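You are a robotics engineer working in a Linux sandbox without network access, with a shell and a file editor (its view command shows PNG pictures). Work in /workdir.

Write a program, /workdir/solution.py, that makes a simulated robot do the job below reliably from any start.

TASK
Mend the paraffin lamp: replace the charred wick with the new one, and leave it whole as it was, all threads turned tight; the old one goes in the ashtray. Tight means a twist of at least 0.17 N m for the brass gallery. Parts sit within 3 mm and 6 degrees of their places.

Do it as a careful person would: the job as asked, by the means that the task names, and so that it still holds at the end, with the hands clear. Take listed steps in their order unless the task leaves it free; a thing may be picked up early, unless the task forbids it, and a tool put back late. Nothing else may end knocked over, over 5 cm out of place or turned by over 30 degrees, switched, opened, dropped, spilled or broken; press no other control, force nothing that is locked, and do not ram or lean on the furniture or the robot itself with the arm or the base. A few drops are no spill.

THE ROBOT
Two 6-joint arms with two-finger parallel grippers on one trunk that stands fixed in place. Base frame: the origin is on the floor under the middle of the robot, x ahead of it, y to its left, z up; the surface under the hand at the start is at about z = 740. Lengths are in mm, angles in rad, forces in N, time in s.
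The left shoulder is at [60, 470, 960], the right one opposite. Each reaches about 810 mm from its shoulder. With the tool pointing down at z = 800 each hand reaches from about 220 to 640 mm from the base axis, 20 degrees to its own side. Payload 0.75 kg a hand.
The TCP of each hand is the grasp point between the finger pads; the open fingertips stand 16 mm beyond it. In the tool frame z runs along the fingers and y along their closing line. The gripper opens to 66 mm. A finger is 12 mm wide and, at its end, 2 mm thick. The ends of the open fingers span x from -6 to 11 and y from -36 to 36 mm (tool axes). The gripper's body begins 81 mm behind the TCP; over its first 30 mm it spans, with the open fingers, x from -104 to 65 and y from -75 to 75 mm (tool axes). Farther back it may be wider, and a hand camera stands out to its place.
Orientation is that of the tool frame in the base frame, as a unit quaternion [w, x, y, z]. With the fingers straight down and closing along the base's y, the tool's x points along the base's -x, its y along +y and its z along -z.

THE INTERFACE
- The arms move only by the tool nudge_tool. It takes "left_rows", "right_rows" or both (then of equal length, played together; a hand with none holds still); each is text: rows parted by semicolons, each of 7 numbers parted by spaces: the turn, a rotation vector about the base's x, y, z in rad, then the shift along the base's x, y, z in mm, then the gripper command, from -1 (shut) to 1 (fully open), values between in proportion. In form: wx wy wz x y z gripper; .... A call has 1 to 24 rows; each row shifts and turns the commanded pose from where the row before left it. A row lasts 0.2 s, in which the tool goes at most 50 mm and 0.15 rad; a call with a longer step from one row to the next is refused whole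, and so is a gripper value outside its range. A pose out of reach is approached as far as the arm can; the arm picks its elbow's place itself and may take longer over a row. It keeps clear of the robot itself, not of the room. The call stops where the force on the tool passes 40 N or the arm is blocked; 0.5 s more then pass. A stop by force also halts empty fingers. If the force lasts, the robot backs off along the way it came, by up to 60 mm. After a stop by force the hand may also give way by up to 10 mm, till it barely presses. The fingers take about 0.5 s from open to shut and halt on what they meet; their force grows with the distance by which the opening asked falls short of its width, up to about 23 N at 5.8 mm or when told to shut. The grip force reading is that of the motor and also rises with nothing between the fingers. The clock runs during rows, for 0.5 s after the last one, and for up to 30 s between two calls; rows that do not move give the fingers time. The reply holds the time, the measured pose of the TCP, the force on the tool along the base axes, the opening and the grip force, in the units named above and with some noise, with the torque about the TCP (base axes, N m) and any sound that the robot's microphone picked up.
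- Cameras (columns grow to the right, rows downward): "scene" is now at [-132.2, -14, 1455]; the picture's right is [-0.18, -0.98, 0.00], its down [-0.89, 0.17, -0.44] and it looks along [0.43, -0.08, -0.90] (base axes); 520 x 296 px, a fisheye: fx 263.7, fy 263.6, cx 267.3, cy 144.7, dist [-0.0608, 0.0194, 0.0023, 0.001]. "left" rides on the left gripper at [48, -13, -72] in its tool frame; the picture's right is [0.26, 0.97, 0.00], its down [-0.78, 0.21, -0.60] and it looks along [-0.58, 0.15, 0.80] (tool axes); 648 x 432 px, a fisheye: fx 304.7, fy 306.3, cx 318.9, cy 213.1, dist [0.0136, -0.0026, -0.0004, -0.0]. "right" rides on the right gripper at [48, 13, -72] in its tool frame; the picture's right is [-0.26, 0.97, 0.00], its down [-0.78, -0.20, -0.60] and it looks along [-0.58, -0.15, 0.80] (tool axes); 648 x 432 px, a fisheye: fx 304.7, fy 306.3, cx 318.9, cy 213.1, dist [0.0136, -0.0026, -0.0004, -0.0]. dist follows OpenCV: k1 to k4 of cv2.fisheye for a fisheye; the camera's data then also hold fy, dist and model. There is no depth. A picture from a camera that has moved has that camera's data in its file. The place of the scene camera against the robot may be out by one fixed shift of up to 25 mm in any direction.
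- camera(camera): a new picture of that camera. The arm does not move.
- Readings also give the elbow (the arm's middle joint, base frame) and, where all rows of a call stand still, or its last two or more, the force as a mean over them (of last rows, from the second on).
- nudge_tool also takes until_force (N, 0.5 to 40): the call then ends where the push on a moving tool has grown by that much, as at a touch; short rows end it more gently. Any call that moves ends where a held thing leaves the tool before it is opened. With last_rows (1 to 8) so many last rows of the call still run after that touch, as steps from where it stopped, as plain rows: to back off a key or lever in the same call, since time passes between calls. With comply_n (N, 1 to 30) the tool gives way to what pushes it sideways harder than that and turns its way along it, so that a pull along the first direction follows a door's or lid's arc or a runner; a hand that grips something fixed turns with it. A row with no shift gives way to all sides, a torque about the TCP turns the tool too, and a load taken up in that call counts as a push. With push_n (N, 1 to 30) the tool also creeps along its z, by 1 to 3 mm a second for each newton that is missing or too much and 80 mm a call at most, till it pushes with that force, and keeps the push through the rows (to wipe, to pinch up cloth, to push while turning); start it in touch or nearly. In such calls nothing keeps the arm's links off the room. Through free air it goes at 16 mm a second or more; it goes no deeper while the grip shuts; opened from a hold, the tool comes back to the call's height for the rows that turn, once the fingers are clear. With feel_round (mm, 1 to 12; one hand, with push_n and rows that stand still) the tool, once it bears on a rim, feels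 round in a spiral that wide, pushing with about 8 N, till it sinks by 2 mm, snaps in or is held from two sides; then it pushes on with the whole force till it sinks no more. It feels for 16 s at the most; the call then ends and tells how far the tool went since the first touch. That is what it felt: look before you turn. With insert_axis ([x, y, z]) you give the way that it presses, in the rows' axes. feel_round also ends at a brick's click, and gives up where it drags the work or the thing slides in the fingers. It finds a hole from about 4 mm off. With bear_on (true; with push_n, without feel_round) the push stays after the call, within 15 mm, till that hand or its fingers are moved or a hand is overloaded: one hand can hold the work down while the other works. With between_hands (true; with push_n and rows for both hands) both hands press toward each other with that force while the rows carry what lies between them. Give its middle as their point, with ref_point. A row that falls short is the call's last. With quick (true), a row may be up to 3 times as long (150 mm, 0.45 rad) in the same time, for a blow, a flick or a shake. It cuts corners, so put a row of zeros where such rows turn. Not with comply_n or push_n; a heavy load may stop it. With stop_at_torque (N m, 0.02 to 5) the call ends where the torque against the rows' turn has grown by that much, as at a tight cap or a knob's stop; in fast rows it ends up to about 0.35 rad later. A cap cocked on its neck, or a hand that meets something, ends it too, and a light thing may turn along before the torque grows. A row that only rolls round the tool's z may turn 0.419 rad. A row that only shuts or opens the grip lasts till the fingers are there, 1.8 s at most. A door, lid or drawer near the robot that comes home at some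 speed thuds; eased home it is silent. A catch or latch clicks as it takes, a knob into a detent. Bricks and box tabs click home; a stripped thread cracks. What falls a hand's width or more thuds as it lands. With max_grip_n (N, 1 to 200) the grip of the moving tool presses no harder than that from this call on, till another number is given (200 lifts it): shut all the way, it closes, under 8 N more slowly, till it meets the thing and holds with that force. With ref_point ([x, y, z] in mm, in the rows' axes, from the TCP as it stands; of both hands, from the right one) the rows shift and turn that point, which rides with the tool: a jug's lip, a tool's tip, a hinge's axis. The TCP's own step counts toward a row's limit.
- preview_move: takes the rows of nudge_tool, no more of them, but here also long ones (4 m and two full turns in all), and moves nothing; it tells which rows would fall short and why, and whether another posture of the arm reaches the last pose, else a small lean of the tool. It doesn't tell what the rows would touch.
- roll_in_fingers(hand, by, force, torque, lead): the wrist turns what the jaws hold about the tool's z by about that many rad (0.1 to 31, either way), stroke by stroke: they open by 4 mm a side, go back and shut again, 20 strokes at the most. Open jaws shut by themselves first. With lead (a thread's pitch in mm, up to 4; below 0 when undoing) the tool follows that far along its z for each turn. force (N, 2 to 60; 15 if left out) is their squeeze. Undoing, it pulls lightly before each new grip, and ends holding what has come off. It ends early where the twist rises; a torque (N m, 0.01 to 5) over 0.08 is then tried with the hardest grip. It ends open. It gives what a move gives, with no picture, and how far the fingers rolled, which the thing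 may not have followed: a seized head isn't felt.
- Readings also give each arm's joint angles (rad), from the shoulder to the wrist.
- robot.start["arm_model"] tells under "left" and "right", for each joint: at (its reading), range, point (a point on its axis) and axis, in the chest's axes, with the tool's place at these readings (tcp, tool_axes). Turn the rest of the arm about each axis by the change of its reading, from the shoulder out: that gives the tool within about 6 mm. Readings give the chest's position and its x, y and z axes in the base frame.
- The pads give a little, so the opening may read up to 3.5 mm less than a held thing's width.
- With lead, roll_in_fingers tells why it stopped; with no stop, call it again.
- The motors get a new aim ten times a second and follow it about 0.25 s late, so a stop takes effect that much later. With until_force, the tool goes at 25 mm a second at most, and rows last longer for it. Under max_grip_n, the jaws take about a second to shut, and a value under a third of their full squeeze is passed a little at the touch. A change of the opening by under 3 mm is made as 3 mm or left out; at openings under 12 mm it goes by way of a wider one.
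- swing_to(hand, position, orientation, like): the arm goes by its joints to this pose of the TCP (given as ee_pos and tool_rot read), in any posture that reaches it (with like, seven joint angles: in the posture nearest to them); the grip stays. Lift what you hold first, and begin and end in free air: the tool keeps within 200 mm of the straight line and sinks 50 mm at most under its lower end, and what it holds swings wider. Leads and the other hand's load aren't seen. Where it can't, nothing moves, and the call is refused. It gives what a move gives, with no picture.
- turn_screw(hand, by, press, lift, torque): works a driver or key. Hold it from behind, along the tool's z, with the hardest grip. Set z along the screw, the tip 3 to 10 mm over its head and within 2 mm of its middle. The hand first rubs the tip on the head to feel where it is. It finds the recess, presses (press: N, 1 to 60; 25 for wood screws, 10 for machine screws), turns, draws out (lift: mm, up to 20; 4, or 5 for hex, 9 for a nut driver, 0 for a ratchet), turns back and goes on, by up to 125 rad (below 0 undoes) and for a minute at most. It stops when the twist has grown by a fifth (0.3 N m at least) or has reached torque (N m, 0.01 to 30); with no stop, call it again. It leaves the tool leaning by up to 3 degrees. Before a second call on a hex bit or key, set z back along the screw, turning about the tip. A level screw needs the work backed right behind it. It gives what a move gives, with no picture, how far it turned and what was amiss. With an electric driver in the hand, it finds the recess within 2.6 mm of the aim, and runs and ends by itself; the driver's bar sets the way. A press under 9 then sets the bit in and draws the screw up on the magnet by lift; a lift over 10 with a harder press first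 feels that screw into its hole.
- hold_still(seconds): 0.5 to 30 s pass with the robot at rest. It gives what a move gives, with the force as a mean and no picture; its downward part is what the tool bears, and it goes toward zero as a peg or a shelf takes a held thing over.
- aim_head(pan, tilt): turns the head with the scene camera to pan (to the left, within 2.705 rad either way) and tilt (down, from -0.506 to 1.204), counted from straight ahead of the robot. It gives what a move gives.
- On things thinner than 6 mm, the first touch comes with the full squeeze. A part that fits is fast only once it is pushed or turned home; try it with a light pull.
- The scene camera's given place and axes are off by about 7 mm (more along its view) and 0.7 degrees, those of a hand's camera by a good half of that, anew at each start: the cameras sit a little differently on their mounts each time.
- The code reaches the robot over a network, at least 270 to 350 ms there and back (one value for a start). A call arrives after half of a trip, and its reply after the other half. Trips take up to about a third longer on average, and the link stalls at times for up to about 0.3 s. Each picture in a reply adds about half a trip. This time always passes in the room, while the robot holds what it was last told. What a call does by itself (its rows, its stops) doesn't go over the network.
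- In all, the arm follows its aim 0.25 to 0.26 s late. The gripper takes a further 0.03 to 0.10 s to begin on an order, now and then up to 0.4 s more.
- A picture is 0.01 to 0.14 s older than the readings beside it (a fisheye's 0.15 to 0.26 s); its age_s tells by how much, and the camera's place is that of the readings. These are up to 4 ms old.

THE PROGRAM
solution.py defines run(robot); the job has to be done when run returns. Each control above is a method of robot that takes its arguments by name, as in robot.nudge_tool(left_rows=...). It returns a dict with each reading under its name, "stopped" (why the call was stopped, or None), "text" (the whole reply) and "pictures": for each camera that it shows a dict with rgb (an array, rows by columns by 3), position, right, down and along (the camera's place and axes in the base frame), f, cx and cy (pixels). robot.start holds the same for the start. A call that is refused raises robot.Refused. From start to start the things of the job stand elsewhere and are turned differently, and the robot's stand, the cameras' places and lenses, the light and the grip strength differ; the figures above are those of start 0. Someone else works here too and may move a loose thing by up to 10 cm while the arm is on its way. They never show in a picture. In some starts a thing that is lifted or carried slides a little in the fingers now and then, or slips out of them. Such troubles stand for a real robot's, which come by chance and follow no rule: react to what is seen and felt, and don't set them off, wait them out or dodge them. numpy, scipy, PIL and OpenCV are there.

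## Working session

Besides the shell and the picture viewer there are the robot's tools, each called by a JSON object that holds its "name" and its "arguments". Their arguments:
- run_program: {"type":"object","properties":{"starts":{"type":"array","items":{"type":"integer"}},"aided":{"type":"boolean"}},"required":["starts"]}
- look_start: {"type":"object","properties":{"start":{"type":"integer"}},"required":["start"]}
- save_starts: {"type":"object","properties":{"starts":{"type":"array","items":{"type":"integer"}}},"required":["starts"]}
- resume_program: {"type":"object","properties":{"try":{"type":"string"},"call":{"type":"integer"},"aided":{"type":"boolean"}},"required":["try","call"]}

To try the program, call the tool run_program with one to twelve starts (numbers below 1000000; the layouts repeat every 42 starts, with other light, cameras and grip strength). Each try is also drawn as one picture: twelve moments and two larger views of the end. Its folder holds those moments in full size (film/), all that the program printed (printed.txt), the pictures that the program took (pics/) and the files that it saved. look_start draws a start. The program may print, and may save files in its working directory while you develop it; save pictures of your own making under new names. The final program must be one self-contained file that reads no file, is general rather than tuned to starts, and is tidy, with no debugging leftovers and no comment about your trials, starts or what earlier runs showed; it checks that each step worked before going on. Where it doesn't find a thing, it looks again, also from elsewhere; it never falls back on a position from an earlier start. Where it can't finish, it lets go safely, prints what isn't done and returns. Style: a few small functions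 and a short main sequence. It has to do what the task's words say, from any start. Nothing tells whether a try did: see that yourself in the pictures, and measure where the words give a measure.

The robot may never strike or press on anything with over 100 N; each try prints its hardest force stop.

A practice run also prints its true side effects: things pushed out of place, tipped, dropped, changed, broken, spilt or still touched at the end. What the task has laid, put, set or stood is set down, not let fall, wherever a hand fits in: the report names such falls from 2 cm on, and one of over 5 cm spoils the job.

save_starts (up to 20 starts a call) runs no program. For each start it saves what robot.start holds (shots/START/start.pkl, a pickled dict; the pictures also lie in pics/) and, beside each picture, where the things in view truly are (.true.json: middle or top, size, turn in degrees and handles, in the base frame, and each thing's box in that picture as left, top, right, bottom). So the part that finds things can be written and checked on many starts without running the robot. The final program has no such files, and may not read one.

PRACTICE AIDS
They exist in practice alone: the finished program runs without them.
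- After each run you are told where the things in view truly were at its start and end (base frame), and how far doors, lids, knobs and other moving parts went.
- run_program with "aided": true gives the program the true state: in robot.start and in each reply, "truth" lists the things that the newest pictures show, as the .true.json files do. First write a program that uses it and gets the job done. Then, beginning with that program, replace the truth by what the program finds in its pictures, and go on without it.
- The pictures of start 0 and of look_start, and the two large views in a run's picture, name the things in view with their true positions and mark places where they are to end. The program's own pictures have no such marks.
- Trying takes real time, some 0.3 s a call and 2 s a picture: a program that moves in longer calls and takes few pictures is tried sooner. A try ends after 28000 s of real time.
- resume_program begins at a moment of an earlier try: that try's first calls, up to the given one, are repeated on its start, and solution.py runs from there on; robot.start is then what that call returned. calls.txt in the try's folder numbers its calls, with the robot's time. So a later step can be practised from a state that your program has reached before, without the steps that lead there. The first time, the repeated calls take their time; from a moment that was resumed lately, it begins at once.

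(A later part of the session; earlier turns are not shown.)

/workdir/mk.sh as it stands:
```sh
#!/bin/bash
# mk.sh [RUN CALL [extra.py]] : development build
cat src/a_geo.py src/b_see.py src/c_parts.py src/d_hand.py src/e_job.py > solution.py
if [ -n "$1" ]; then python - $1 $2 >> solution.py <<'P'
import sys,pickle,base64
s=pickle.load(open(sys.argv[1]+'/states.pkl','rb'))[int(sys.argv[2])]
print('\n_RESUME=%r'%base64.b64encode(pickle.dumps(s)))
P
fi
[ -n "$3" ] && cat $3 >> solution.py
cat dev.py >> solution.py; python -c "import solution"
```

```bash
cd /workdir && cat src/a_geo.py src/b_see.py src/c_parts.py
```

```text
"""Mend a paraffin lamp: take it apart, exchange the wick and build it up again.

All parts are round, so each is found by fitting the outline of its profile to the edges in a
hand camera's picture.  The fixed font and the fingers serve to calibrate arms and cameras.
Lengths are in mm; poses are 4 x 4 matrices; a part's origin is the middle of its underside.
"""
from itertools import product

import cv2
import numpy as np
from numpy.linalg import inv, norm
from scipy.optimize import least_squares
from scipy.spatial import ConvexHull
from scipy.spatial.transform import Rotation


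class Trouble(Exception):
    """A step that could not be done."""


class OutOfReach(Trouble):
    """A place that the working hand can't get at."""


# ---------------------------------------------------------------- poses

def pose(position=(0, 0, 0), turn=(0, 0, 0)):
    result = np.eye(4)
    result[:3, :3] = cv2.Rodrigues(np.array(turn, float))[0]
    result[:3, 3] = position
    return result


def frame(position, axes):
    """The pose with these three (nearly square) axes."""
    u, _, vt = np.linalg.svd(np.transpose(axes))
    result = pose(position)
    result[:3, :3] = u @ vt
    return result


def moved(start, step):
    """start, shifted by step[:3] and turned in place by step[3:], in base axes."""
    result = pose(turn=step[3:]) @ start
    result[:3, 3] = start[:3, 3] + step[:3]
    return result


def step_between(start, end):
    turn = Rotation.from_matrix(end[:3, :3] @ start[:3, :3].T).as_rotvec()
    return np.r_[end[:3, 3] - start[:3, 3], turn]


def raised(start, height):
    return pose((0, 0, height)) @ start


def upright(place):
    return pose(place[:3, 3])


def carry(by, points):
    return np.asarray(points) @ by[:3, :3].T + by[:3, 3]


def tilt_of(place):
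    return np.degrees(np.arccos(np.clip(place[2, 2], -1, 1)))


def spread(across, up, tilt):
    """Covariance of a pose step, from its deviations in mm and degrees."""
    return np.diag(np.r_[across, across, up, np.radians([tilt] * 3)] ** 2)


def grid(reach, pitch, heights=(0,)):
    line = np.arange(-(reach // pitch), reach // pitch + 1) * pitch
    points = np.stack(np.meshgrid(line, line, heights), -1).reshape(-1, 3).astype(float)
    return points[norm(points[:, :2], axis=1) <= reach]


# ---------------------------------------------------------------- shapes

class Round:
    """A body of revolution.  Its profile lists (radius, height, edge) up the outside and down the
    inside; edge is 1 where a rim shows, and -1 where glass lies outward of that rim."""

    def __init__(self, *profile, glass=False):
        self.profile, self.glass = np.array(profile, float), glass
        self.radius, self.height = self.profile[:, :2].max(0)
        filled = np.zeros((int(self.height * 4) + 17, int(self.radius * 4) + 9), np.uint8)
        cv2.fillPoly(filled, [np.round((self.profile[:, :2] + (0, 2)) * 4).astype(np.int32)], 1)
        self.filled = cv2.erode(filled, np.ones((4, 4)), borderType=cv2.BORDER_REPLICATE) > 0

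    def hides(self, points, eye):
        """Which of the points the body hides from the eye."""
        length = norm(eye - points, axis=1, keepdims=True)
        way = (eye - points) / length
        size = np.hypot(self.radius, self.height / 2)
        nearest = (((0, 0, self.height / 2) - points) * way).sum(1, keepdims=True)
        along = np.clip(nearest + np.arange(-size, size, 0.7), 1.0, length)
        x, y, z = np.moveaxis(points[:, None] + way[:, None] * along[..., None], -1, 0)
        row = np.clip(z * 4 + 8.5, 0, self.filled.shape[0] - 1).astype(int)
        column = np.clip(np.hypot(x, y) * 4 + 0.5, 0, self.filled.shape[1] - 1).astype(int)
        return self.filled[row, column].any(1)

    def outline(self, eye, pitch):
        """Points and directions of the rims and contours that the eye sees."""
        corners = self.profile[:, :2]
        sides = np.roll(corners, -1, 0) - corners
        lengths = norm(sides, axis=1)
        sides = sides / lengths[:, None]
        away, bearing = np.hypot(eye[0], eye[1]) + 1e-6, np.arctan2(eye[1], eye[0])
        rows = []
        for i, (r, z, edge) in enumerate(self.profile):
            angles = np.linspace(0, 2 * np.pi, int(2 * np.pi * r / pitch), endpoint=False)
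            before, after = (dz * (away * np.cos(angles) - r) > dr * (eye[2] - z)
                             for dr, dz in (sides[i - 1], sides[i]))
            seen = (before != after) | (edge != 0) & (before | after)
            rows += [(r, z, a, 0, 0, edge or 1) for a in angles[seen]]
            dr, dz = sides[i]
            if abs(dz) > 1e-3 and r + abs(dr) > 0 and abs(r + dr * (eye[2] - z) / dz) < away:
                angle = np.arccos((r + dr * (eye[2] - z) / dz) / away)
                count = int(lengths[i] / pitch + 0.6)
                rows += [(r + dr * s, z + dz * s, k * angle, k * dr, k * dz, 0) for k in (-1, 1)
                         for s in (np.arange(count) + 0.5) * lengths[i] / max(count, 1)]
        r, z, angle, dr, dz, rim = np.reshape(rows, (-1, 6)).T
        c, s = np.cos(angle + bearing), np.sin(angle + bearing)
        points, ways = np.c_[r * c, r * s, z], np.c_[dr * c - rim * s, dr * s + rim * c, dz]
        seen = ~self.hides(points, eye)
        return points[seen], ways[seen]

    def top(self, first, height):
        """The profile from its first-th corner on, lifted by height, to be set on another."""
        return self.profile[first:] + (0, height, 0)


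class Fingers:
    """The two fingers at some opening, in the tool frame."""
    glass, height = False, 0
    EDGES = np.array([[(-26.2, 6.9, -52), (-1.4, 0, 15.5)], [(-1.4, 0, 15.5), (8.5, 0.1, 15.5)],
                      [(8.2, 2, 15.5), (17.9, 23.3, -33)]])
    BLADE = ConvexHull(np.r_[EDGES.reshape(-1, 3), [(22, 6, -42), (-26, 30, -52), (22, 28, -42)]])
    ROOT = ConvexHull([(x, y, z) for y in (6, 33) for x, z in
                       ((-27, -52), (19, -36), (29, -49), (29, -58), (22, -90), (-22, -90))])

    def __init__(self, opening):
        self.gap = np.array([0, opening / 2, 0])

    def hides(self, points, eye):
        hidden = np.zeros(len(points), bool)
        for mirror in ((1, 1, 1), (1, -1, 1)):
            for planes in (self.BLADE.equations, self.ROOT.equations):
                a, b = ((p * mirror - self.gap) @ planes[:, :3].T + planes[:, 3] - 1.2
                        for p in (points, eye))
                cross = a / np.where(a == b, 1e-9, a - b)
                enter = np.where(b < a, cross, 0).max(1).clip(0)
                hidden |= enter < np.where(b >= a, cross, 1).min(1).clip(None, 1)
        return hidden

    def outline(self, eye, pitch):
        points, ways = [], []
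        for mirror in ((1, 1, 1), (1, -1, 1)):
            for (a, b), count in zip((self.EDGES + self.gap) * mirror, (24, 5, 24)):
                points += [a + (b - a) * s for s in np.linspace(0.1, 0.9, count)]
                ways += [(b - a) / norm(b - a)] * count
        return np.array(points), np.array(ways)


# ---------------------------------------------------------------- seeing

def contrast(change, glass):
    """How strong an edge a change of tones is.  Glass shows by the yellow that it takes away."""
    return 3 * (-change[..., 2]).clip(0) if glass else norm(change, axis=-1)


class View:
    """A fisheye picture, the camera's pose, and the (shape, pose) pairs that block its sight."""

    def __init__(self, picture, camera=None, screens=()):
        axes = [picture[k] for k in ("right", "down", "along")]
        self.camera = frame(picture["position"], axes) if camera is None else camera
        self.screens = [(shape, place) for shape, place in screens if not shape.glass]
        self.focal = np.array([picture["f"], picture["fy"]])
        self.centre = np.array([picture["cx"], picture["cy"]])
        self.lens = np.r_[np.array(picture["dist"])[::-1], 1]
        self.rgb = np.asarray(picture["rgb"], np.float32)
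        red, green, blue = np.moveaxis(16 * np.sqrt(self.rgb + 4), -1, 0)
        tones = [(red + green + blue) / 3, red - green, (red + green - 2 * blue) / 1.7]
        self.tones = cv2.GaussianBlur(np.dstack(tones), (0, 0), 0.8)
        self.size, self.maps = np.array(self.rgb.shape[1::-1]), {}

    def project(self, points):
        x, y, z = np.moveaxis(carry(inv(self.camera), points), -1, 0)
        off = np.hypot(x, y) + 1e-9
        angle = np.arctan2(off, z)
        scale = angle * np.polyval(self.lens, angle ** 2) / off
        return np.stack([x * scale, y * scale], -1) * self.focal + self.centre

    def shows(self, points):
        """Which points lie in the picture and behind no screen."""
        pixels = self.project(points)
        seen = ((pixels > 4) & (pixels < self.size - 5)).all(1)
        seen &= norm(pixels - self.centre, axis=1) < 1.08 * self.focal[0]
        for shape, place in self.screens:
            seen &= ~shape.hides(carry(inv(place), points), (inv(place) @ self.camera)[:3, 3])
        return seen

    def outline(self, shape, place, pixel_pitch):
        """The shape's outline in the base frame: its points, and each a little farther on."""
        eye = (inv(place) @ self.camera)[:3, 3]
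        distance = norm(eye - (0, 0, shape.height / 2))
        points, ways = shape.outline(eye, pixel_pitch * distance / self.focal[0])
        return carry(place, points), carry(place, points + 0.1 * ways)

    def normals(self, points, onward):
        pixels = self.project(points)
        way = self.project(onward) - pixels
        return pixels, way[..., ::-1] * (1, -1) / (norm(way, axis=-1, keepdims=True) + 1e-12)

    def edges(self, pixels, normals, window, glass):
        """Offset along the normal and strength of the likeliest edge at each pixel."""
        offsets = np.arange(-2 * window - 1.5, 2 * window + 1.6, 0.5)
        lines = pixels[:, None] + normals[:, None] * offsets[:, None]
        aside = (normals[:, ::-1] * (1, -1))[:, None]
        tones = sum(cv2.remap(self.tones, (lines + k * aside).astype(np.float32), None,
                              cv2.INTER_LINEAR, borderMode=cv2.BORDER_REPLICATE)
                    for k in (-1.2, 0, 1.2)) / 3
        slope = contrast(tones[:, 2:] - tones[:, :-2], glass)
        low, middle, high = slope[:, :-2], slope[:, 1:-1], slope[:, 2:]
        merit = ((middle >= low) & (middle > high)) * np.sqrt(middle)
        merit *= np.exp(-0.5 * (offsets[2:-2] / window) ** 2)
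        best = np.arange(len(pixels)), merit.argmax(1)
        shift = 0.25 * (low - high)[best] / np.minimum((low - 2 * middle + high)[best], -1e-6)
        found = merit[best] > 0
        return offsets[2:-2][best[1]] + found * shift, found * middle[best]

    def edge_maps(self, blur, glass):
        """How much of an edge there is near each pixel, for directions 22.5 degrees apart."""
        if (blur, glass) not in self.maps:
            gx, gy = (cv2.Sobel(self.tones, -1, *d, scale=1 / 8) for d in ((1, 0), (0, 1)))
            angles = np.arange(16 if glass else 8, dtype=np.float32) * np.float32(np.pi / 8)
            slopes = np.array([contrast(gx * np.cos(a) + gy * np.sin(a), glass) for a in angles])
            slopes = (slopes - np.maximum(np.roll(slopes, 4, 0), np.roll(slopes, -4, 0))).clip(0)
            self.maps[blur, glass] = np.array([
                cv2.GaussianBlur(m, (0, 0), blur) - 0.7 * cv2.blur(m, (int(5 * blur) * 2 + 9,) * 2)
                for m in slopes / (slopes + 5)])
        return self.maps[blur, glass]

    def colours(self, points):
        column, row = np.clip(self.project(points) + 0.5, 0, self.size - 1).astype(int).T
        return self.rgb[row, column]


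class Fit:
    """A shape's pose fitted to the edges in one or more views, from a guess with a covariance.
    support is the share of its visible outline that lies on edges."""

    def __init__(self, views, shape, guess, doubt, window=4.0):
        self.place, prior = guess, inv(doubt)
        for width in np.r_[np.geomspace(window, 1.0, 8), 1.0, 1.0]:
            rows = [self.measure(view, shape, width) for view in views]
            slopes, offsets, strengths = (np.concatenate(column) for column in zip(*rows))
            weights = np.clip(strengths / 8, 0, 1) ** 2 / (1 + (2 * offsets / width) ** 2) ** 2
            weights /= width ** 2
            self.information = slopes.T @ (slopes * weights[:, None])
            pull = slopes.T @ (weights * offsets) - prior @ step_between(guess, self.place)
            self.place = moved(self.place, np.linalg.solve(self.information + prior, pull))
        self.count = len(offsets)
        hits = np.clip((strengths - 2) / 4, 0, 1) * np.exp(-(offsets / 0.9) ** 2)
        self.support = hits.sum() / max(self.count, 40)

    def measure(self, view, shape, width):
        points, onward = view.outline(shape, self.place, 3.0)
        seen = view.shows(points)
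        if not seen.any():
            return np.zeros((0, 6)), np.zeros(0), np.zeros(0)
        points = points[seen]
        pixels, normals = view.normals(points, onward[seen])
        slope = np.stack([((view.project(points + 0.01 * axis) - pixels) * normals).sum(1) / 0.01
                          for axis in np.eye(3)], 1)
        slopes = np.c_[slope, np.cross(points - self.place[:3, 3], slope)]
        return (slopes, *view.edges(pixels, normals, width, shape.glass))


def search(views, shape, guesses, shifts, doubt, blur=1.5, tries=3):
    """Fits from the likeliest of these shifts of the guesses, the best one first."""
    scores = np.zeros((len(guesses), len(shifts)))
    cells = np.unique(np.round(shifts[:, :2] / 40), axis=0, return_inverse=True)[1].ravel()
    for view, cell, k in product(views, range(cells.max() + 1), range(len(guesses))):
        maps, near = view.edge_maps(blur, shape.glass), shifts[cells == cell]
        points, onward = view.outline(shape, pose(near.mean(0)) @ guesses[k], 4.0)
        seen = view.shows(points)
        offsets = (near - near.mean(0))[:, None]
        pixels, normals = view.normals(points[seen] + offsets, onward[seen] + offsets)
        column, row = np.moveaxis(np.clip(pixels + 0.5, 0, view.size - 1).astype(int), -1, 0)
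        turn = np.round(np.arctan2(normals[..., 1], normals[..., 0]) * 8 / np.pi).astype(int)
        scores[k, cells == cell] += (maps[turn % len(maps), row, column].sum(1)
                                     / max(seen.sum(), 0.7 * len(seen), 1))
    fits = []
    apart = 2.5 * blur * norm(guesses[0][:3, 3] - views[0].camera[:3, 3]) / views[0].focal[0]
    for _ in range(tries):
        k, best = np.unravel_index(scores.argmax(), scores.shape)
        fits.append(Fit(views, shape, pose(shifts[best]) @ guesses[k], doubt, 2 * blur))
        scores[k, norm(shifts - shifts[best], axis=1) < apart] = -np.inf
    return sorted(fits, key=lambda fit: -fit.support)


def find_blue(view, near, reach):
    """The middle of the blue ashtray, if it is to be seen within reach of near."""
    line = np.arange(-reach - 60, reach + 61, 3.0)
    points = np.stack(np.meshgrid(line, line, 12), -1).reshape(-1, 3) + near
    red, _, blue = view.colours(points).T
    votes = view.shows(points) * np.where(blue > 1.4 * red + 12, 1.0, -1.0)
    disc = cv2.getStructuringElement(cv2.MORPH_ELLIPSE, (37, 37))
    scores = cv2.filter2D(votes.reshape(len(line), -1), -1, disc / disc.sum(),
                          borderType=cv2.BORDER_CONSTANT)
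    return points[scores.argmax()] - (0, 0, 12) if scores.max() > 0.3 else None


# ---------------------------------------------------------------- the lamp's parts

WICK = Round((0, 0, 0), (6.6, 0, 0), (7.6, 2, 0), (7.7, 21, 1), (12.3, 21, 1), (12.4, 29.3, 1),
             (6.7, 29.5, 1), (6.4, 41, 1), (0, 41, 0))
CONE = Round((19.3, 0, 1), (19.3, 2.4, 1), (16.1, 2.4, 1), (16.2, 16.6, 0), (11.2, 27.1, 1),
             (8.1, 27.1, 1), (8.1, 20, 0), (0, 20, 0), (0, 0, 0))
GALLERY = Round((25.8, 0, 1), (25.8, 36.6, 1), (23.7, 36.6, 1), (23, 22.6, 1), (17.1, 22.8, 1),
                (18.5, 20.5, 0), (21.4, 19, 0), (21.3, 0, 1))
CHIMNEY = Round((0, 0, 0), (21.5, 0, 1), (21.5, 14, 0), (24, 23, 0), (27.4, 33, 0), (27.4, 40, 0),
                (23.2, 53, 0), (18.3, 64, 0), (17, 70.5, 0), (23, 70.5, 0), (23, 73.5, 1),
                (16.8, 73.5, -1), (16.7, 110.4, 1), (14.2, 110.4, -1), (14.2, 104, 0), (0, 104, 0),
                glass=True)
SHADE = Round((60, 0, 0), (59.3, 2.5, 1), (57.4, 7.2, 1), (50.7, 21.8, 0), (40.3, 31, 0),
              (23.6, 43.7, 1), (23.6, 60.7, 1), (18.4, 60.7, 1), (18.4, 30, 0), (0, 30, 0),
              (0, 0, 0))
BOWL = [(0, 0, 0), (60, 0, 0), (60, 6, 0), (25, 14, 0), (35, 18, 0), (42, 22.3, 0), (48.6, 26.8, 0),
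        (51.4, 30.6, 0), (54.2, 36.7, 0), (54.4, 45.5, 0), (51.6, 52, 0), (47.8, 58.6, 0),
        (43.5, 61.7, 0), (34.8, 65.4, 0), (25.6, 67.6, 1), (25.9, 75.4, 1)]
NECK = [*BOWL, (19.8, 75.4, 1), (19.8, 92, 1)]

# The lamp as it grows; the glass is left out.
FONT = Round(*NECK, (9.6, 92, 1), (8.5, 90, 0), (0, 70, 0))
WITH_WICK = Round(*NECK, *WICK.top(4, 71))
WITH_CONE = Round(*NECK[:-1], *CONE.top(1, 92)[:-1])
WITH_GALLERY = Round(*BOWL, *GALLERY.top(1, 76.2)[:2], (23.7, 100, 0), (0, 100, 0))
LAMP = Round(*BOWL, (25.8, 112.8, 0), (0.1, 112.8, 0), (0.1, 135.5, 0), *SHADE.top(0, 135.5)[:-1])
```

```bash
cd /workdir && cat src/d_hand.py
```

```text
# ---------------------------------------------------------------- the hands

BOARD = 749.0                               # top of the lamp board
JOINTS = [0, 1, 3, 4, 5, 6]                 # the readings that belong to real joints
SLACK = np.array([5.2, 10, 8.3, 2.5, 2, 5.8]) / 1000    # how far each joint trails its command
TIP = np.array([3.0, 0, 15.5])              # between the fingertips, in the tool frame
BODY = np.array([*product((-1, 9), (-36, 36), [16]), *product((-14, 14), (-47, 47), [-10]),
                 *product((-27, 0, 29), (-66, -40, 40, 66), [-42]),
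                 *product((40, 65), (-35, -12, 12, 35), (-64, -85, -110)),
                 *product(np.linspace(-104, 32, 8), np.linspace(-75, 75, 8), [-81]),
                 *product([45], (-40, -15, 15, 40), (-130, -160, -190))])
MOUNTS = {side: frame((48.2, -13 * s, -72.4), [(0.2555 * s, 0.9668, 0), (-0.7757, 0.2055 * s, -0.597),
                                              (-0.577, 0.152 * s, 0.802)])
          for side, s in (("left", 1), ("right", -1))}


def aim(tip, lean, bearing):
    """The tool pose with the fingertips at tip, pointing down and lean degrees along the bearing."""
    return pose(tip, (0, 0, bearing)) @ pose(turn=(0, np.pi - np.radians(lean), 0)) @ pose(-TIP)


class Hand:
    """An arm with its gripper and camera.  It calibrates itself from what it sees of the lamp.
    hold is the pose, in the tool frame, of what it carries."""

    def __init__(self, robot, side):
        self.robot, self.side = robot, side
        model, chest = robot.start["arm_model"][side], robot.start["chest position"]
        self.zero = np.array(model["at"])[JOINTS]
        self.points = np.array(model["point"])[JOINTS] + chest
        self.axes = np.array(model["axis"])[JOINTS]
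        self.axes /= norm(self.axes, axis=1, keepdims=True)
        self.end = frame(np.add(model["tcp"], chest), model["tool_axes"])
        self.offsets, self.mount = np.zeros(6), MOUNTS[side]
        self.grip, self.hold, self.calibrated = 1.0, None, False
        self.read(robot.start)
        self.command = self.chain(self.joints)[0]

    def read(self, reply):
        self.reply = reply
        self.joints = np.array(reply[self.side + "_joint angles"])[JOINTS]
        self.opening = reply[self.side + "_grip_width"]
        return reply

    def chain(self, joints):
        """The tool's pose at these angles, and its derivative by them."""
        link, lines = np.eye(4), []
        for point, axis, angle in zip(self.points, self.axes, joints - self.zero):
            lines.append((carry(link, point), link[:3, :3] @ axis))
            link = link @ pose(point, axis * angle) @ pose(-point)
        tool = link @ self.end
        points, axes = np.swapaxes(lines, 0, 1)
        return tool, np.c_[np.cross(axes, tool[:3, 3] - points), axes].T

    @property
    def tool(self):
        return self.chain(self.joints + self.offsets)[0]

    def shift(self, by):
        """Move the arm's model, to make it agree with that of the other arm."""
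        self.points, self.end = self.points + by, pose(by) @ self.end

    def foot(self, tool):
        """Where this tool pose puts the load's underside, or else the fingertips."""
        return carry(tool, TIP if self.hold is None else self.hold[:3, 3])

    def solve(self, target, joints):
        """The readings, near the given ones, at which the tool is truly at the target."""
        for _ in range(30):
            tool, slope = self.chain(joints + self.offsets)
            step = np.linalg.solve(slope, step_between(tool, target))
            joints = joints + step / max(1, np.abs(step).max() / 0.3)
            if np.abs(step).max() < 1e-5:
                return joints
        raise Trouble(f"the {self.side} hand can't reach {target[:3, 3].round()}")

    def reaches(self, target):
        return norm(carry(target, np.array([0, 0, -200])) - self.points[1]) < 598

    def drawn_in(self, target):
        """The target, moved toward the shoulder as far as it takes to reach it."""
        while not self.reaches(target):
            way = (self.points[1] - carry(target, np.array([0, 0, -200]))) * (1, 1, 0.01)
            target = pose(3 * way / norm(way)) @ target
        return target

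    def bearing(self, point):
        return np.arctan2(*(np.array(point[:2]) - self.points[1, :2])[::-1])

    def outlook(self, point, back, height, lean=0.0, turn=0.0):
        """A pose within reach that looks at the point from at least back mm before it."""
        bearing = self.bearing(point) + turn
        for far in range(back, 700, 20):
            target = aim(point + (-far * np.cos(bearing), -far * np.sin(bearing), height), lean, bearing)
            if self.reaches(raised(target, 20)):
                return target
        return self.drawn_in(target)

    def play(self, steps):
        """Send the steps as rows."""
        rows = [" ".join(f"{v:.5f}" for v in (*step[3:], *step[:3], self.grip)) for step in steps]
        for step in steps:
            self.command = moved(self.command, step)
        for first in range(0, len(rows), 24):
            self.read(self.robot.nudge_tool(**{self.side + "_rows": ";".join(rows[first:first + 24])}))
            if self.reply["stopped"]:
                self.command = self.chain(self.joints)[0]
                raise Trouble(f"the {self.side} hand was {self.reply['stopped']}")

    def anchor(self):
        """In free air: make the robot's commanded pose exactly the one that is kept here."""
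        turn = Rotation.from_matrix(self.command[:3, :3]).as_quat()
        self.read(self.robot.swing_to(hand=self.side, position=self.command[:3, 3].tolist(),
                                      orientation=np.roll(turn, 1).tolist(),
                                      like=self.reply[self.side + "_joint angles"]))

    def steer(self, commands):
        """Lead the commanded pose through these joint angles, from the present ones."""
        poses = [self.chain(joints)[0] for joints in (self.joints, *commands)]
        self.play([step_between(a, b) for a, b in zip(poses, poses[1:])])

    def glide(self, *targets, speed=140):
        """Straight moves; each joint's slack is taken up for them and let go after them."""
        path = [self.joints]
        for start, end in zip((self.tool, *targets), targets):
            step = step_between(start, end)
            count = int(max(norm(step[:3]) / (0.2 * speed), norm(step[3:]) / 0.08)) + 1
            for s in np.arange(1, count + 1) / count:
                path.append(self.solve(moved(start, step * s * s * (3 - 2 * s)), path[-1]))
        path = np.array(path)
        driven = np.ptp(path, axis=0) > (0.001, 0.001, 0.001, 0.002, 0.002, 0.003)
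        leads = np.sign(np.diff(path, axis=0)) * SLACK
        commands = self.joints + driven * (path[1:] + leads - self.joints)
        self.steer([*commands, commands[-1], commands[-1], commands[-1] - driven * leads[-1]])

    def miss(self, target):
        return norm(self.foot(self.tool) - self.foot(target))

    def settle(self, target, within):
        for _ in range(4):
            if self.miss(target) > within:
                self.glide(target, speed=40)

    def lower(self, target, beyond=0.0, fine=False):
        """Sink to the target in short steps, while the wrist keeps the load on its line, and feel
        on by beyond mm.  It ends at a touch; gives the height over the target."""
        goal, pushed, stalled, forces = self.foot(target), np.zeros(6), 0.0, []
        for _ in range(80):
            tool, slope = self.chain(self.joints + self.offsets)
            at = self.foot(tool)
            off, height = (goal - at)[:2], at[2] - goal[2]
            if len(forces) > 2 and (stalled > 5.2 or forces[-1] > np.median(forces[1:]) + 4.5):
                self.play([(0, 0, 1.5, 0, 0, 0)])
                break
            if height < 0.8 - beyond:
                break
            drop = np.clip(0.6 * height, 1.8, 9 if not fine else 6 if norm(off) < 1.4 else 1.8)
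            step = np.linalg.solve(slope, (0, 0, -drop, 0, 0, 0))
            wrist = (slope[:3] + np.cross(slope[3:].T, at - tool[:3, 3]).T)[:2, 3:5]
            if height > 2.5:
                turns = np.linalg.solve(wrist, np.clip(off, -2, 2))
                step[3:5] += 0.6 * turns * (abs(turns[0]) * norm(wrist[:, 0]) > 1.0, True)
            way = np.where(np.abs(step) > 0.0006, np.sign(step), pushed)
            self.steer([self.joints + step + 0.5 * SLACK * (way - pushed)])
            sunk, pushed = at[2] - self.foot(self.tool)[2], way
            stalled = stalled + drop - sunk if len(forces) > 1 and sunk < 0.3 * drop else 0.0
            forces.append(self.reply[self.side + "_ft_force"][2])
            _trace(self, self.foot(self.tool) - goal, stalled)
        self.steer([self.joints - (0.8, 0.8, 0.8, 0, 0, 0) * SLACK * pushed])
        return height

    def roll(self, to, pace=0.4, lead=0.0):
        """Roll the wrist to this angle, following a thread of this lead; rising angles unscrew."""
        angle = self.joints[5] - to
        count = int(abs(angle) / pace) + 1
        self.play([np.r_[0, 0, -lead / (2 * np.pi), self.command[:3, 2]] * angle / count] * count)

    def twist(self):
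        """The wrist's torque in the sense of screwing on, its own friction included."""
        return -self.command[:3, 2] @ self.reply[self.side + "_torque"]

    def set_grip(self, grip):
        self.grip = grip
        self.play([np.zeros(6)] * 3)

    def picture(self):
        return self.robot.camera(camera=self.side)["pictures"][self.side]

    def view(self, picture, tool):
        return View(picture, tool @ self.mount, [(Fingers(self.opening), tool)])

    def look(self):
        return self.view(self.picture(), self.tool)


def rest(hand):
    """Take the hand up and out of the way."""
    aside = (340, 430 * np.sign(hand.points[1, 1]), 1020)
    hand.glide(raised(hand.tool, max(0, 990 - hand.foot(hand.tool)[2])),
               aim(aside, 0, hand.bearing(aside)))


def find_lamp(robot):
    for pan, tilt in ((0.1, 0.87), (0.4, 0.8), (-0.2, 0.8)):
        robot.aim_head(pan=pan, tilt=tilt)
        view = View(robot.camera(camera="scene")["pictures"]["scene"])
        fit = search([view], LAMP, [pose((450, 100, BOARD))], grid(300, 4), spread(20, 10, 1), tries=8)[0]
        if fit.support > 0.45:
            return pose((*fit.place[:2, 3], BOARD))
    raise Trouble("the lamp isn't to be seen")


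def weight_of(doubt):
    return np.linalg.cholesky(inv(doubt)).T


def sight_fingers(hand, pictures):
    """The tool's pose as the camera sees it, from the open fingers, and the weight of that."""
    views = [View(picture, MOUNTS[hand.side]) for picture in pictures]
    fit = search(views, Fingers(hand.opening), [pose()], grid(13, 1, np.arange(-13, 14, 1.5)),
                 spread(4, 4, 0.3), blur=2)[0]
    if fit.support < 0.5:
        raise Trouble(f"the {hand.side} camera doesn't show its fingers")
    doubt = inv(fit.information / len(views) + 1e-3 * np.eye(6)) + spread(0.2, 0.3, 0.1)
    return inv(MOUNTS[hand.side]) @ fit.place, weight_of(doubt)


def sight_landmark(view, shape, near):
    """The shape's pose as a camera of doubtful pose sees it, and the weight of that; or None."""
    middle = np.array([0, 0, 0.7 * shape.height])
    guesses = [near @ pose(middle, np.radians([a, b, 0])) @ pose(-middle)
               for a, b in product((-4.5, 0, 4.5), repeat=2)]
    fit = search([view], shape, guesses, grid(65, 5, (-12, 0, 12)), spread(20, 20, 4), 4, 6)[0]
    lever = fit.place[:3, 3] - view.camera[:3, 3]
    play = np.r_[np.c_[np.eye(3), np.cross(np.eye(3), lever).T], np.eye(6)[3:5]]
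    doubt = inv(fit.information[:5, :5] + 1e-6 * np.eye(5)) + play @ spread(0.7, 0.7, 0.15) @ play.T
    return (inv(view.camera) @ fit.place, weight_of(doubt)) if fit.support > 0.48 else None


def misfit(values, hand, fingers, sightings):
    """How badly these joint offsets, camera shift and lamp position explain the sightings."""
    offsets, shift, lamp = values[:6], values[6:12], values[12:]
    mount, first = moved(MOUNTS[hand.side], shift), sightings[0][0]
    drift = hand.chain(first + offsets)[0] - hand.chain(first)[0]
    errors = [offsets / np.radians([3, 1.5, 1.5, 4, 4, 2]), drift[:3, 3] / 6,
              shift[3:] / np.radians(0.3), [(lamp[2] - BOARD) / 2],
              fingers[1] @ step_between(pose(), mount @ fingers[0])]
    for joints, seen, weight in sightings:
        place = hand.chain(joints + offsets)[0] @ mount @ seen
        errors.append(weight @ np.r_[place[:3, 3] - lamp, -place[1, 2], place[0, 2]])
    return np.concatenate(errors)


def calibrate(hand, shape, lamp):
    """Work out the hand's joint offsets and camera mount from several looks at the lamp, which has
    this shape and stands at about this place; gives its true place."""
    shots = []
    for back, height, lean, turn in ((130, 240, 0, 0.6), (130, 240, 0, 0), (130, 235, 5, -0.7),
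                                     (180, 170, 15, 0)):
        hand.glide(hand.outlook(lamp[:3, 3], back, height, lean, turn * np.sign(hand.points[1, 1])))
        shots.append((hand.picture(), hand.joints, hand.tool))
    fingers = sight_fingers(hand, [shot[0] for shot in shots])
    hand.mount = inv(fingers[0])
    sightings = [(joints, *seen) for picture, joints, tool in shots
                 if (seen := sight_landmark(hand.view(picture, tool), shape, lamp))]
    if len(sightings) < 3:
        raise Trouble(f"the {hand.side} hand doesn't see the lamp well enough")
    start = np.r_[hand.offsets, step_between(MOUNTS[hand.side], hand.mount), lamp[:3, 3]]
    best = least_squares(misfit, start, x_scale="jac", loss="soft_l1", f_scale=2,
                         args=(hand, fingers, sightings))
    hand.offsets, hand.mount = best.x[:6], moved(MOUNTS[hand.side], best.x[6:12])
    hand.calibrated = True
    _cal(hand, best, len(sightings))
    return pose(best.x[12:])
```

```bash
cd /workdir && cat src/e_job.py
```

```text
# ---------------------------------------------------------------- the job

SURE = 0.42                 # the support from which a fit is believed
OPEN, SHUT = 1.0, -1.0
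STROKE = 2.5                # the wrist rolls this far either way
PITCH = 2.0                 # of the gallery's thread
BLOCK = (-70, -150, 0)      # where the board has its wick holder, from the lamp
TIGHT = 0.2                 # N m beyond what it takes to run the gallery along its thread
THREAD = 4.0                # how high over its seat the gallery rests before it is screwed on


class Part:
    """A part of the lamp.  seat: its height in the lamp; whole: the lamp's shape with it on top;
    grasp: how high on it the fingertips go; width: their opening there; leans: how far the hand
    may lean, the best first; spot: where it waits, from the lamp; place: where it stands."""

    def __init__(self, name, shape, seat, whole, grasp, width, leans, spot=None):
        self.name, self.shape, self.seat, self.whole = name, shape, seat, whole
        self.grasp, self.width, self.leans, self.spot = grasp, width, leans, spot
        self.over, self.wide = shape.height - grasp + 18, shape.radius > 40
        self.place = None

    def holds(self):
        """Its poses in the tool frame, by lean.  In an upright hand it lies on the wrist's axis."""
        return [inv(aim((-TIP[0] * (lean == 0), 0, self.grasp + 5 * np.sin(np.radians(lean))), lean, 0))
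                for lean in self.leans]


def seek(view, shape, place, reach=140):
    """Where the shape stands, at about this place or else within reach of it, or None."""
    for shifts, blur in ((grid(8, 1.2, np.arange(-4, 5, 2)), 2), (grid(reach, 2.5), 2.5)):
        fit = search([view], shape, [place], shifts, spread(3, 2, 1), blur)[0]
        if fit.support > SURE:
            return fit.place
    return None


class Job:
    """What is known of the bench, and the steps of the work."""

    def __init__(self, robot):
        self.robot, self.hand, self.other = robot, Hand(robot, "left"), Hand(robot, "right")
        self.old_wick, self.new_wick = (Part(name, WICK, 71, WITH_WICK, 23.5, 23, (15, 25, 35))
                                        for name in ("charred wick", "new wick"))
        self.gallery = Part("gallery", GALLERY, 76.2, WITH_GALLERY, 20, 50.3, (0,), (-95, 185, 0))
        self.covers = [Part("cone", CONE, 92, WITH_CONE, 7, 31, (5, 15, 25), (55, 165, 0)),
                       self.gallery,
                       Part("chimney", CHIMNEY, 99, WITH_GALLERY, 88, 32, (10, 20, 30), (70, 335, 0)),
                       Part("shade", SHADE, 135.5, LAMP, 46.2, 46.2, (15, 25), (-90, 325, 0))]
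        self.stack = [self.old_wick, *self.covers]
        self.held = self.lamp = self.site = self.ashtray = None

    def get_ready(self):
        for hand in (self.other, self.hand):
            hand.anchor()
            rest(hand)
        self.set_lamp(calibrate(self.hand, LAMP, find_lamp(self.robot)))
        self.site = self.lamp[:3, 3]

    # ------------------------------------------------------------ finding the way

    def set_lamp(self, place):
        self.lamp = upright(place)
        for part in self.stack:
            part.place = raised(self.lamp, part.seat)

    def things(self):
        """Shape and place of all that stands on the board."""
        parts = (self.old_wick, self.new_wick, *self.covers)
        return [(FONT, self.lamp)] + [(p.shape, p.place) for p in parts if p.place is not None]

    def whole(self):
        """The lamp's shape as it is now."""
        return self.stack[-1].whole if self.stack else FONT

    def top(self):
        """How high the lamp is now."""
        return max([FONT.height] + [part.seat + part.shape.height for part in self.stack])

    def is_clear(self, tool, point):
        """Whether the open gripper, at work on the point, keeps off the things round about."""
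        for shape, place in self.things():
            x, y, z = (carry(tool, BODY) - place[:3, 3]).T
            radii = (shape.profile[:, 0] + 10) * (shape.profile[:, 1] + 10 > z[:, None])
            if norm(place[:2, 3] - point[:2]) > 15 and (np.hypot(x, y) < radii.max(1)).any():
                return False
        return True

    def stances(self, hand, holds, point, rise):
        """The tool poses, and their holds, that have a part upright at the point and can rise."""
        for turn, hold in product((0, 0.3, -0.3, 0.6, -0.6, 0.9, -0.9, 1.3, -1.3), holds):
            tool = pose(point, (0, 0, hand.bearing(point) + turn)) @ inv(hold)
            if hand.reaches(raised(tool, rise)) and self.is_clear(tool, point):
                yield tool, hold

    def stance(self, holds, point, rise=50):
        for found in self.stances(self.hand, holds, point, rise):
            return found
        raise OutOfReach(f"the {self.hand.side} hand can't get at {point.round()}")

    def setting(self, point):
        """The tool pose that has the load upright at the point."""
        return self.stance([self.hand.hold], point, 10)[0]

    def travel(self, target, within=5.0):
        """Go up, across and down to the target, over what stands on the way."""
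        hand, start = self.hand, self.hand.tool
        way = np.linspace(hand.foot(start), hand.foot(target), 30)[:, :2]
        if norm(way[-1] - way[0]) > 15:
            level = 25 + max([BOARD + 41] + [
                place[2, 3] + shape.height for shape, place in self.things()
                if norm(way - place[:2, 3], axis=1).min() < shape.radius + 110])
            hand.glide(*(hand.drawn_in(raised(end, max(0, level - hand.foot(end)[2])))
                         for end in (start, target)), target)
        hand.settle(target, within)

    # ------------------------------------------------------------ looking

    def survey(self, name, near, finder):
        """Look over the board, first near this point, till the finder sees its thing."""
        for point in (near, *(self.site + (-30, y, 0) for y in (-100, -250, 50, 250))):
            self.travel(self.hand.outlook(point, 70, max(170, self.top() + 30)), within=15)
            found = finder(self.hand.look(), point)
            if found is not None:
                return found
        raise Trouble(f"the {name} isn't to be found")

    def find_part(self, part, near):
        def finder(view, point):
            for fit in search([view], part.shape, [pose(point)], grid(230, 2.5), spread(3, 2, 1), 2, 6):
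                apart = min(norm((place - fit.place)[:2, 3]) for _, place in self.things())
                if fit.support > SURE and apart > 25:
                    return upright(fit.place)
            return None

        part.place = None
        part.place = self.survey(part.name, near, finder)

    def find_ashtray(self, near):
        self.ashtray = self.survey("ashtray", near, lambda view, point: find_blue(view, point, 200))

    def sight_lamp(self, view):
        place = seek(view, self.whole(), self.lamp)
        if place is None:
            raise Trouble("the lamp isn't to be seen where it stood")
        self.set_lamp(place)

    def sight_part(self, part):
        """Look for the part from here, and then from elsewhere."""
        view = self.hand.look()
        if part in self.stack:
            return self.sight_lamp(view)
        place = seek(view, part.shape, part.place)
        if place is None:
            return self.find_part(part, part.place[:3, 3])
        part.place = upright(place)

    def sight_load(self, part):
        """Measure how the part lies in the fingers; gives the view with that part blocking it."""
        hand, view = self.hand, self.hand.look()
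        pivots = [hand.tool @ pose(TIP, (0, angle, 0)) @ pose(-TIP) @ hand.hold
                  for angle in np.radians(np.arange(-8, 9, 2))]
        shifts = np.array([*product(np.arange(-4, 4.1, 0.8), [0], np.arange(-5, 12))])
        fit = search([view], part.shape, pivots, shifts @ hand.tool[:3, :3].T, spread(3, 3, 3), 2.5)[0]
        if fit.support < SURE - 0.07:
            raise Trouble(f"the {part.name} isn't to be seen in the fingers")
        position, up = (inv(hand.tool) @ fit.place)[:3, [3, 2]].T
        along = np.cross((0, 1, 0), up)
        hand.hold = frame(position, [along, np.cross(up, along), up])
        if not part.shape.glass:
            view.screens.append((part.shape, fit.place))
        return view

    # ------------------------------------------------------------ taking and putting

    def grips(self, part):
        return self.hand.grip == SHUT and abs(self.hand.opening - part.width) < 4

    def shut_on(self, part):
        self.hand.set_grip(SHUT)
        if not self.grips(part):
            raise Trouble(f"the fingers missed the {part.name}")

    def straddle(self, part):
        """Bring the open fingers down on either side of the part; gives how they will hold it."""
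        grasp, hold = self.stance(part.holds(), part.place[:3, 3])
        self.hand.settle(raised(grasp, part.over), 5)
        if self.hand.lower(grasp, fine=part is self.gallery) > 3:
            raise Trouble(f"the fingers met something on their way to the {part.name}")
        return hold

    def take(self, part):
        hand = self.hand
        for _ in range(6):
            before = part.place[:3, 3]
            self.travel(raised(self.stance(part.holds(), before)[0], part.over + 15 * part.wide))
            self.sight_part(part)
            if norm(part.place[:3, 3] - before) < 6:
                break
        hold = self.straddle(part)
        self.shut_on(part)
        height = BOARD + 30
        if part in self.stack:
            if part is self.gallery:
                self.unscrew(hold)
            self.stack.remove(part)
            height = BOARD + self.top() + 12
        self.held, hand.hold, part.place = part, hold, None
        hand.glide(raised(hand.tool, height - hand.foot(hand.tool)[2]), speed=40)
        if not self.grips(part):
            raise Trouble(f"the {part.name} didn't come up with the fingers")

    def let_go(self, part, place):
        """Open, rise, and see that the part stands at the place."""
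        hand = self.hand
        self.held, hand.hold, part.place = None, None, place
        hand.set_grip(OPEN)
        hand.glide(raised(hand.tool, part.over + 7), speed=60)
        return seek(hand.look(), part.shape, place, 60)

    def set_down(self, part, point):
        hand = self.hand
        if not -7 < hand.lower(self.setting(point), beyond=8) < 8:
            raise Trouble(f"the {part.name} didn't come down on level ground")
        return self.let_go(part, upright(hand.tool @ hand.hold))

    def park(self, part, point=None):
        point = self.site + part.spot if point is None else point
        self.travel(self.setting(point + (0, 0, 25)))
        self.sight_load(part)
        self.set_down(part, point)

    def ashtray_floor(self):
        """A place in the ashtray, somewhat nearer than its middle."""
        bearing = self.hand.bearing(self.ashtray)
        return self.ashtray + (-18 * np.cos(bearing), -18 * np.sin(bearing), 4)

    def find_wick_and_ashtray(self):
        """Also settle how far the hand has to lean to get the charred wick to the ashtray."""
        self.find_part(self.new_wick, self.site + (-60, -100, 0))
        self.find_ashtray(self.site + (-55, -220, 0))
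        wick = self.old_wick
        wick.leans = [lean for lean, hold in zip(wick.leans, wick.holds())
                      if any(self.stances(self.hand, [hold], self.ashtray_floor(), 65))] or wick.leans

    def throw_away(self, part):
        for _ in range(4):
            before = self.ashtray
            self.travel(self.setting(self.ashtray_floor() + (0, 0, 45)))
            self.ashtray = find_blue(self.sight_load(part), before, 130)
            if self.ashtray is None:
                self.find_ashtray(before)
            if norm(self.ashtray - before) < 12:
                break
        self.travel(self.setting(self.ashtray_floor() + (0, 0, 40)))
        self.set_down(part, self.ashtray_floor())

    def peek(self, part):
        """See from the side that the lamp's top is still where it was last measured."""
        top, hold = pose((*self.stack[-1].place[:2, 3], self.lamp[2, 3])), self.hand.hold
        over = self.setting(self.lamp[:3, 3] + (0, 0, self.top() + 25))
        self.travel(over @ hold @ pose((-100, 185, 0)) @ inv(hold), within=15)
        self.sight_lamp(self.sight_load(part))
        if norm((self.lamp - top)[:3, 3]) < 6:
            self.set_lamp(top)

    def put_on(self, part):
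        hand, over = self.hand, self.top() + 12
        if part.wide:
            self.peek(part)
        for _ in range(4):
            self.travel(self.setting(self.lamp[:3, 3] + (0, 0, over)), within=4)
            view = self.sight_load(part)
            if not part.wide:
                self.sight_lamp(view)
            if hand.miss(self.setting(self.lamp[:3, 3] + (0, 0, over))) < 5:
                break
        seat = part.seat + THREAD * (part is self.gallery)
        height = hand.lower(self.setting(self.lamp[:3, 3] + (0, 0, seat)), beyond=4, fine=True)
        if height > (2.5 if part is self.gallery else 7):
            raise Trouble(f"the {part.name} stuck {height:.0f} mm over its seat")
        self.stack.append(part)
        self.leave(part, seat)
        if part is self.gallery:
            self.screw_on()
            self.leave(part, part.seat)

    def leave(self, part, seat):
        """Let go of a part of the lamp, and see that it sits true at this height."""
        goal = raised(self.lamp, seat)
        place = self.let_go(part, goal)
        if place is None or tilt_of(place) > 5 or norm((place - goal)[:3, 3]) > 5:
            raise Trouble(f"the {part.name} doesn't sit right")
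        part.place = pose(carry(place, (0, 0, part.shape.height)) - (0, 0, part.shape.height))

    # ------------------------------------------------------------ the gallery's thread

    def regrip(self, angle):
        self.hand.set_grip(OPEN)
        self.hand.roll(angle)
        self.shut_on(self.gallery)

    def comes_off(self, hold):
        """Lift the gallery a little, and look whether the font stays behind."""
        hand, start = self.hand, self.hand.tool
        hand.glide(raised(start, 12), speed=20)
        hand.hold = hold
        font = seek(self.sight_load(self.gallery), WITH_CONE, self.lamp)
        if font is not None and hand.foot(hand.tool)[2] - font[2, 3] > self.gallery.seat + 8:
            return True
        hand.hold = None
        hand.lower(start)
        return False

    def unscrew(self, hold):
        hand = self.hand
        hand.roll(hand.joints[5] + 0.35, pace=0.06, lead=PITCH)
        for strokes in (3, 1, 1):
            for _ in range(strokes):
                hand.roll(STROKE, pace=0.3, lead=PITCH)
                self.regrip(-STROKE)
            hand.roll(0, pace=0.3, lead=PITCH)
            if self.comes_off(hold):
                return
        raise Trouble("the gallery doesn't come off its thread")

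    def screw_on(self):
        """Turn step by step, till the twist has grown by TIGHT over that of the running thread, or
        till it grows no more at the thread's end."""
        hand, twists, turned, grown, strained = self.hand, [], 0.0, 0.0, 0
        self.straddle(self.gallery)
        while grown < TIGHT and strained < 4 and turned < 26:
            if hand.grip == OPEN or hand.joints[5] < 0.3 - STROKE:
                self.regrip(STROKE)
            step = 0.6 if turned < 10 else 0.3 if grown < 0.05 else 0.1
            hand.roll(hand.joints[5] - step, pace=0.21, lead=PITCH)
            twists.append(hand.twist())
            turned, grown = turned + step, twists[-1] - np.median(twists)
            strained += turned > 11 and grown > TIGHT / 2
        hand.set_grip(OPEN)
        hand.roll(0)
        _twists(turned, twists)
        if max(twists[-4:]) - np.median(twists) < 0.7 * TIGHT:
            raise Trouble("the gallery doesn't get tight")

    # ------------------------------------------------------------ the steps

    def recover(self, part):
        """After a mishap: get the hand clear, and find the part again if it isn't held."""
        hand, near = self.hand, self.hand.foot(self.hand.tool)
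        at_lamp = norm((near - self.lamp[:3, 3])[:2]) < 40
        if not (self.held and self.grips(part)):
            self.held = hand.hold = None
            hand.set_grip(OPEN)
        clear = BOARD + 25 + (self.top() if at_lamp else part.shape.height)
        hand.glide(raised(hand.tool, max(0, clear - hand.foot(hand.tool)[2])), speed=60)
        if self.held:
            return
        _mishap(self)
        if part in self.stack:
            self.stack.remove(part)
        if at_lamp and seek(hand.look(), part.shape, raised(self.lamp, part.seat), 20) is not None:
            self.stack.append(part)
            self.set_lamp(self.lamp)
        else:
            self.find_part(part, np.r_[near[:2], BOARD])

    def relay_spot(self, part):
        """A bare place on the board that both hands reach."""
        taken = [self.ashtray, self.site + BLOCK, *(place[:3, 3] for _, place in self.things())]
        spots = [self.site + (x, y, 0) for x in range(-140, 101, 20) for y in range(-220, 61, 20)]
        spots = [spot for spot in spots if all(any(self.stances(hand, holds, spot, 65)) for hand, holds
                                               in ((self.hand, [self.hand.hold]), (self.other, part.holds())))]
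        if not spots:
            raise Trouble(f"there is no place to hand the {part.name} over")
        return max(spots, key=lambda spot: norm((taken - spot)[:, :2], axis=1).min())

    def change_hands(self):
        """Go on with the other hand; what is held is set down for it."""
        if self.held:
            self.park(self.held, self.relay_spot(self.held))
        rest(self.hand)
        self.hand, self.other = self.other, self.hand
        if not self.hand.calibrated:
            self.hand.shift((self.lamp - calibrate(self.hand, self.whole(), self.lamp))[:3, 3])

    def transfer(self, part, put):
        """Take the part and put it; after trouble, try again."""
        last = None
        for _ in range(7):
            try:
                if isinstance(last, OutOfReach) or last is None and self.hand.side == "right":
                    self.change_hands()
                elif last:
                    self.recover(part)
                if self.held is None:
                    self.take(part)
                return put(part)
            except Trouble as trouble:
                print(last := trouble)
        raise Trouble(f"the {part.name} isn't where it belongs")


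def run(robot):
    job = Job(robot)
    job.get_ready()
    for part in reversed(job.covers):
        job.transfer(part, job.park)
    job.find_wick_and_ashtray()
    job.transfer(job.old_wick, job.throw_away)
    for part in (job.new_wick, *job.covers):
        job.transfer(part, job.put_on)
    rest(job.hand)
```

```bash
cd /workdir && ./mk.sh && echo ok && cat summ.py && ls runs
```

```text
ok
import sys,re,collections
for run in sys.argv[1:]:
    print('#####',run); sup=collections.defaultdict(list); step=''; line=[]
    for l in open(run+'/printed.txt'):
        l=l.rstrip()
        m=re.match(r'\s+\[(\d+)\] fit (\w+) .* tilt (\S+) sup (\S+)/',l)
        if m: sup[m[2]].append(m[4][1:]); continue
        m=re.match(r'\s+\[(\d+)\] lower -> (\S+)',l)
        if m: line.append(m[2]); continue
        if l.startswith('=='): line.append('|'+l.split()[1]+l.split()[-1]); continue
        if re.match(r'\s+\[\d+\] (truth|lower|travel|shut_on|sight_load|park|put_on|throw_away|screw_on|comes_off|blue)',l) or l.startswith('      hold'): continue
        print(l[:230])
    print(' '.join(line)); print('; '.join(k+' '+' '.join(v) for k,v in sup.items()))
002_start1
005_start0
006_start0
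006_start12
006_start5
007_start0
007_start5
008_start0
009_start0
010_start0
011_start0
011_start5
012_start0
013_start0
014_start0
015_start0
016_start0
017_start0
018_start0
019_start0
020_start0
021_start0
022_start0
023_start1
023_start11
023_start3
023_start7
```

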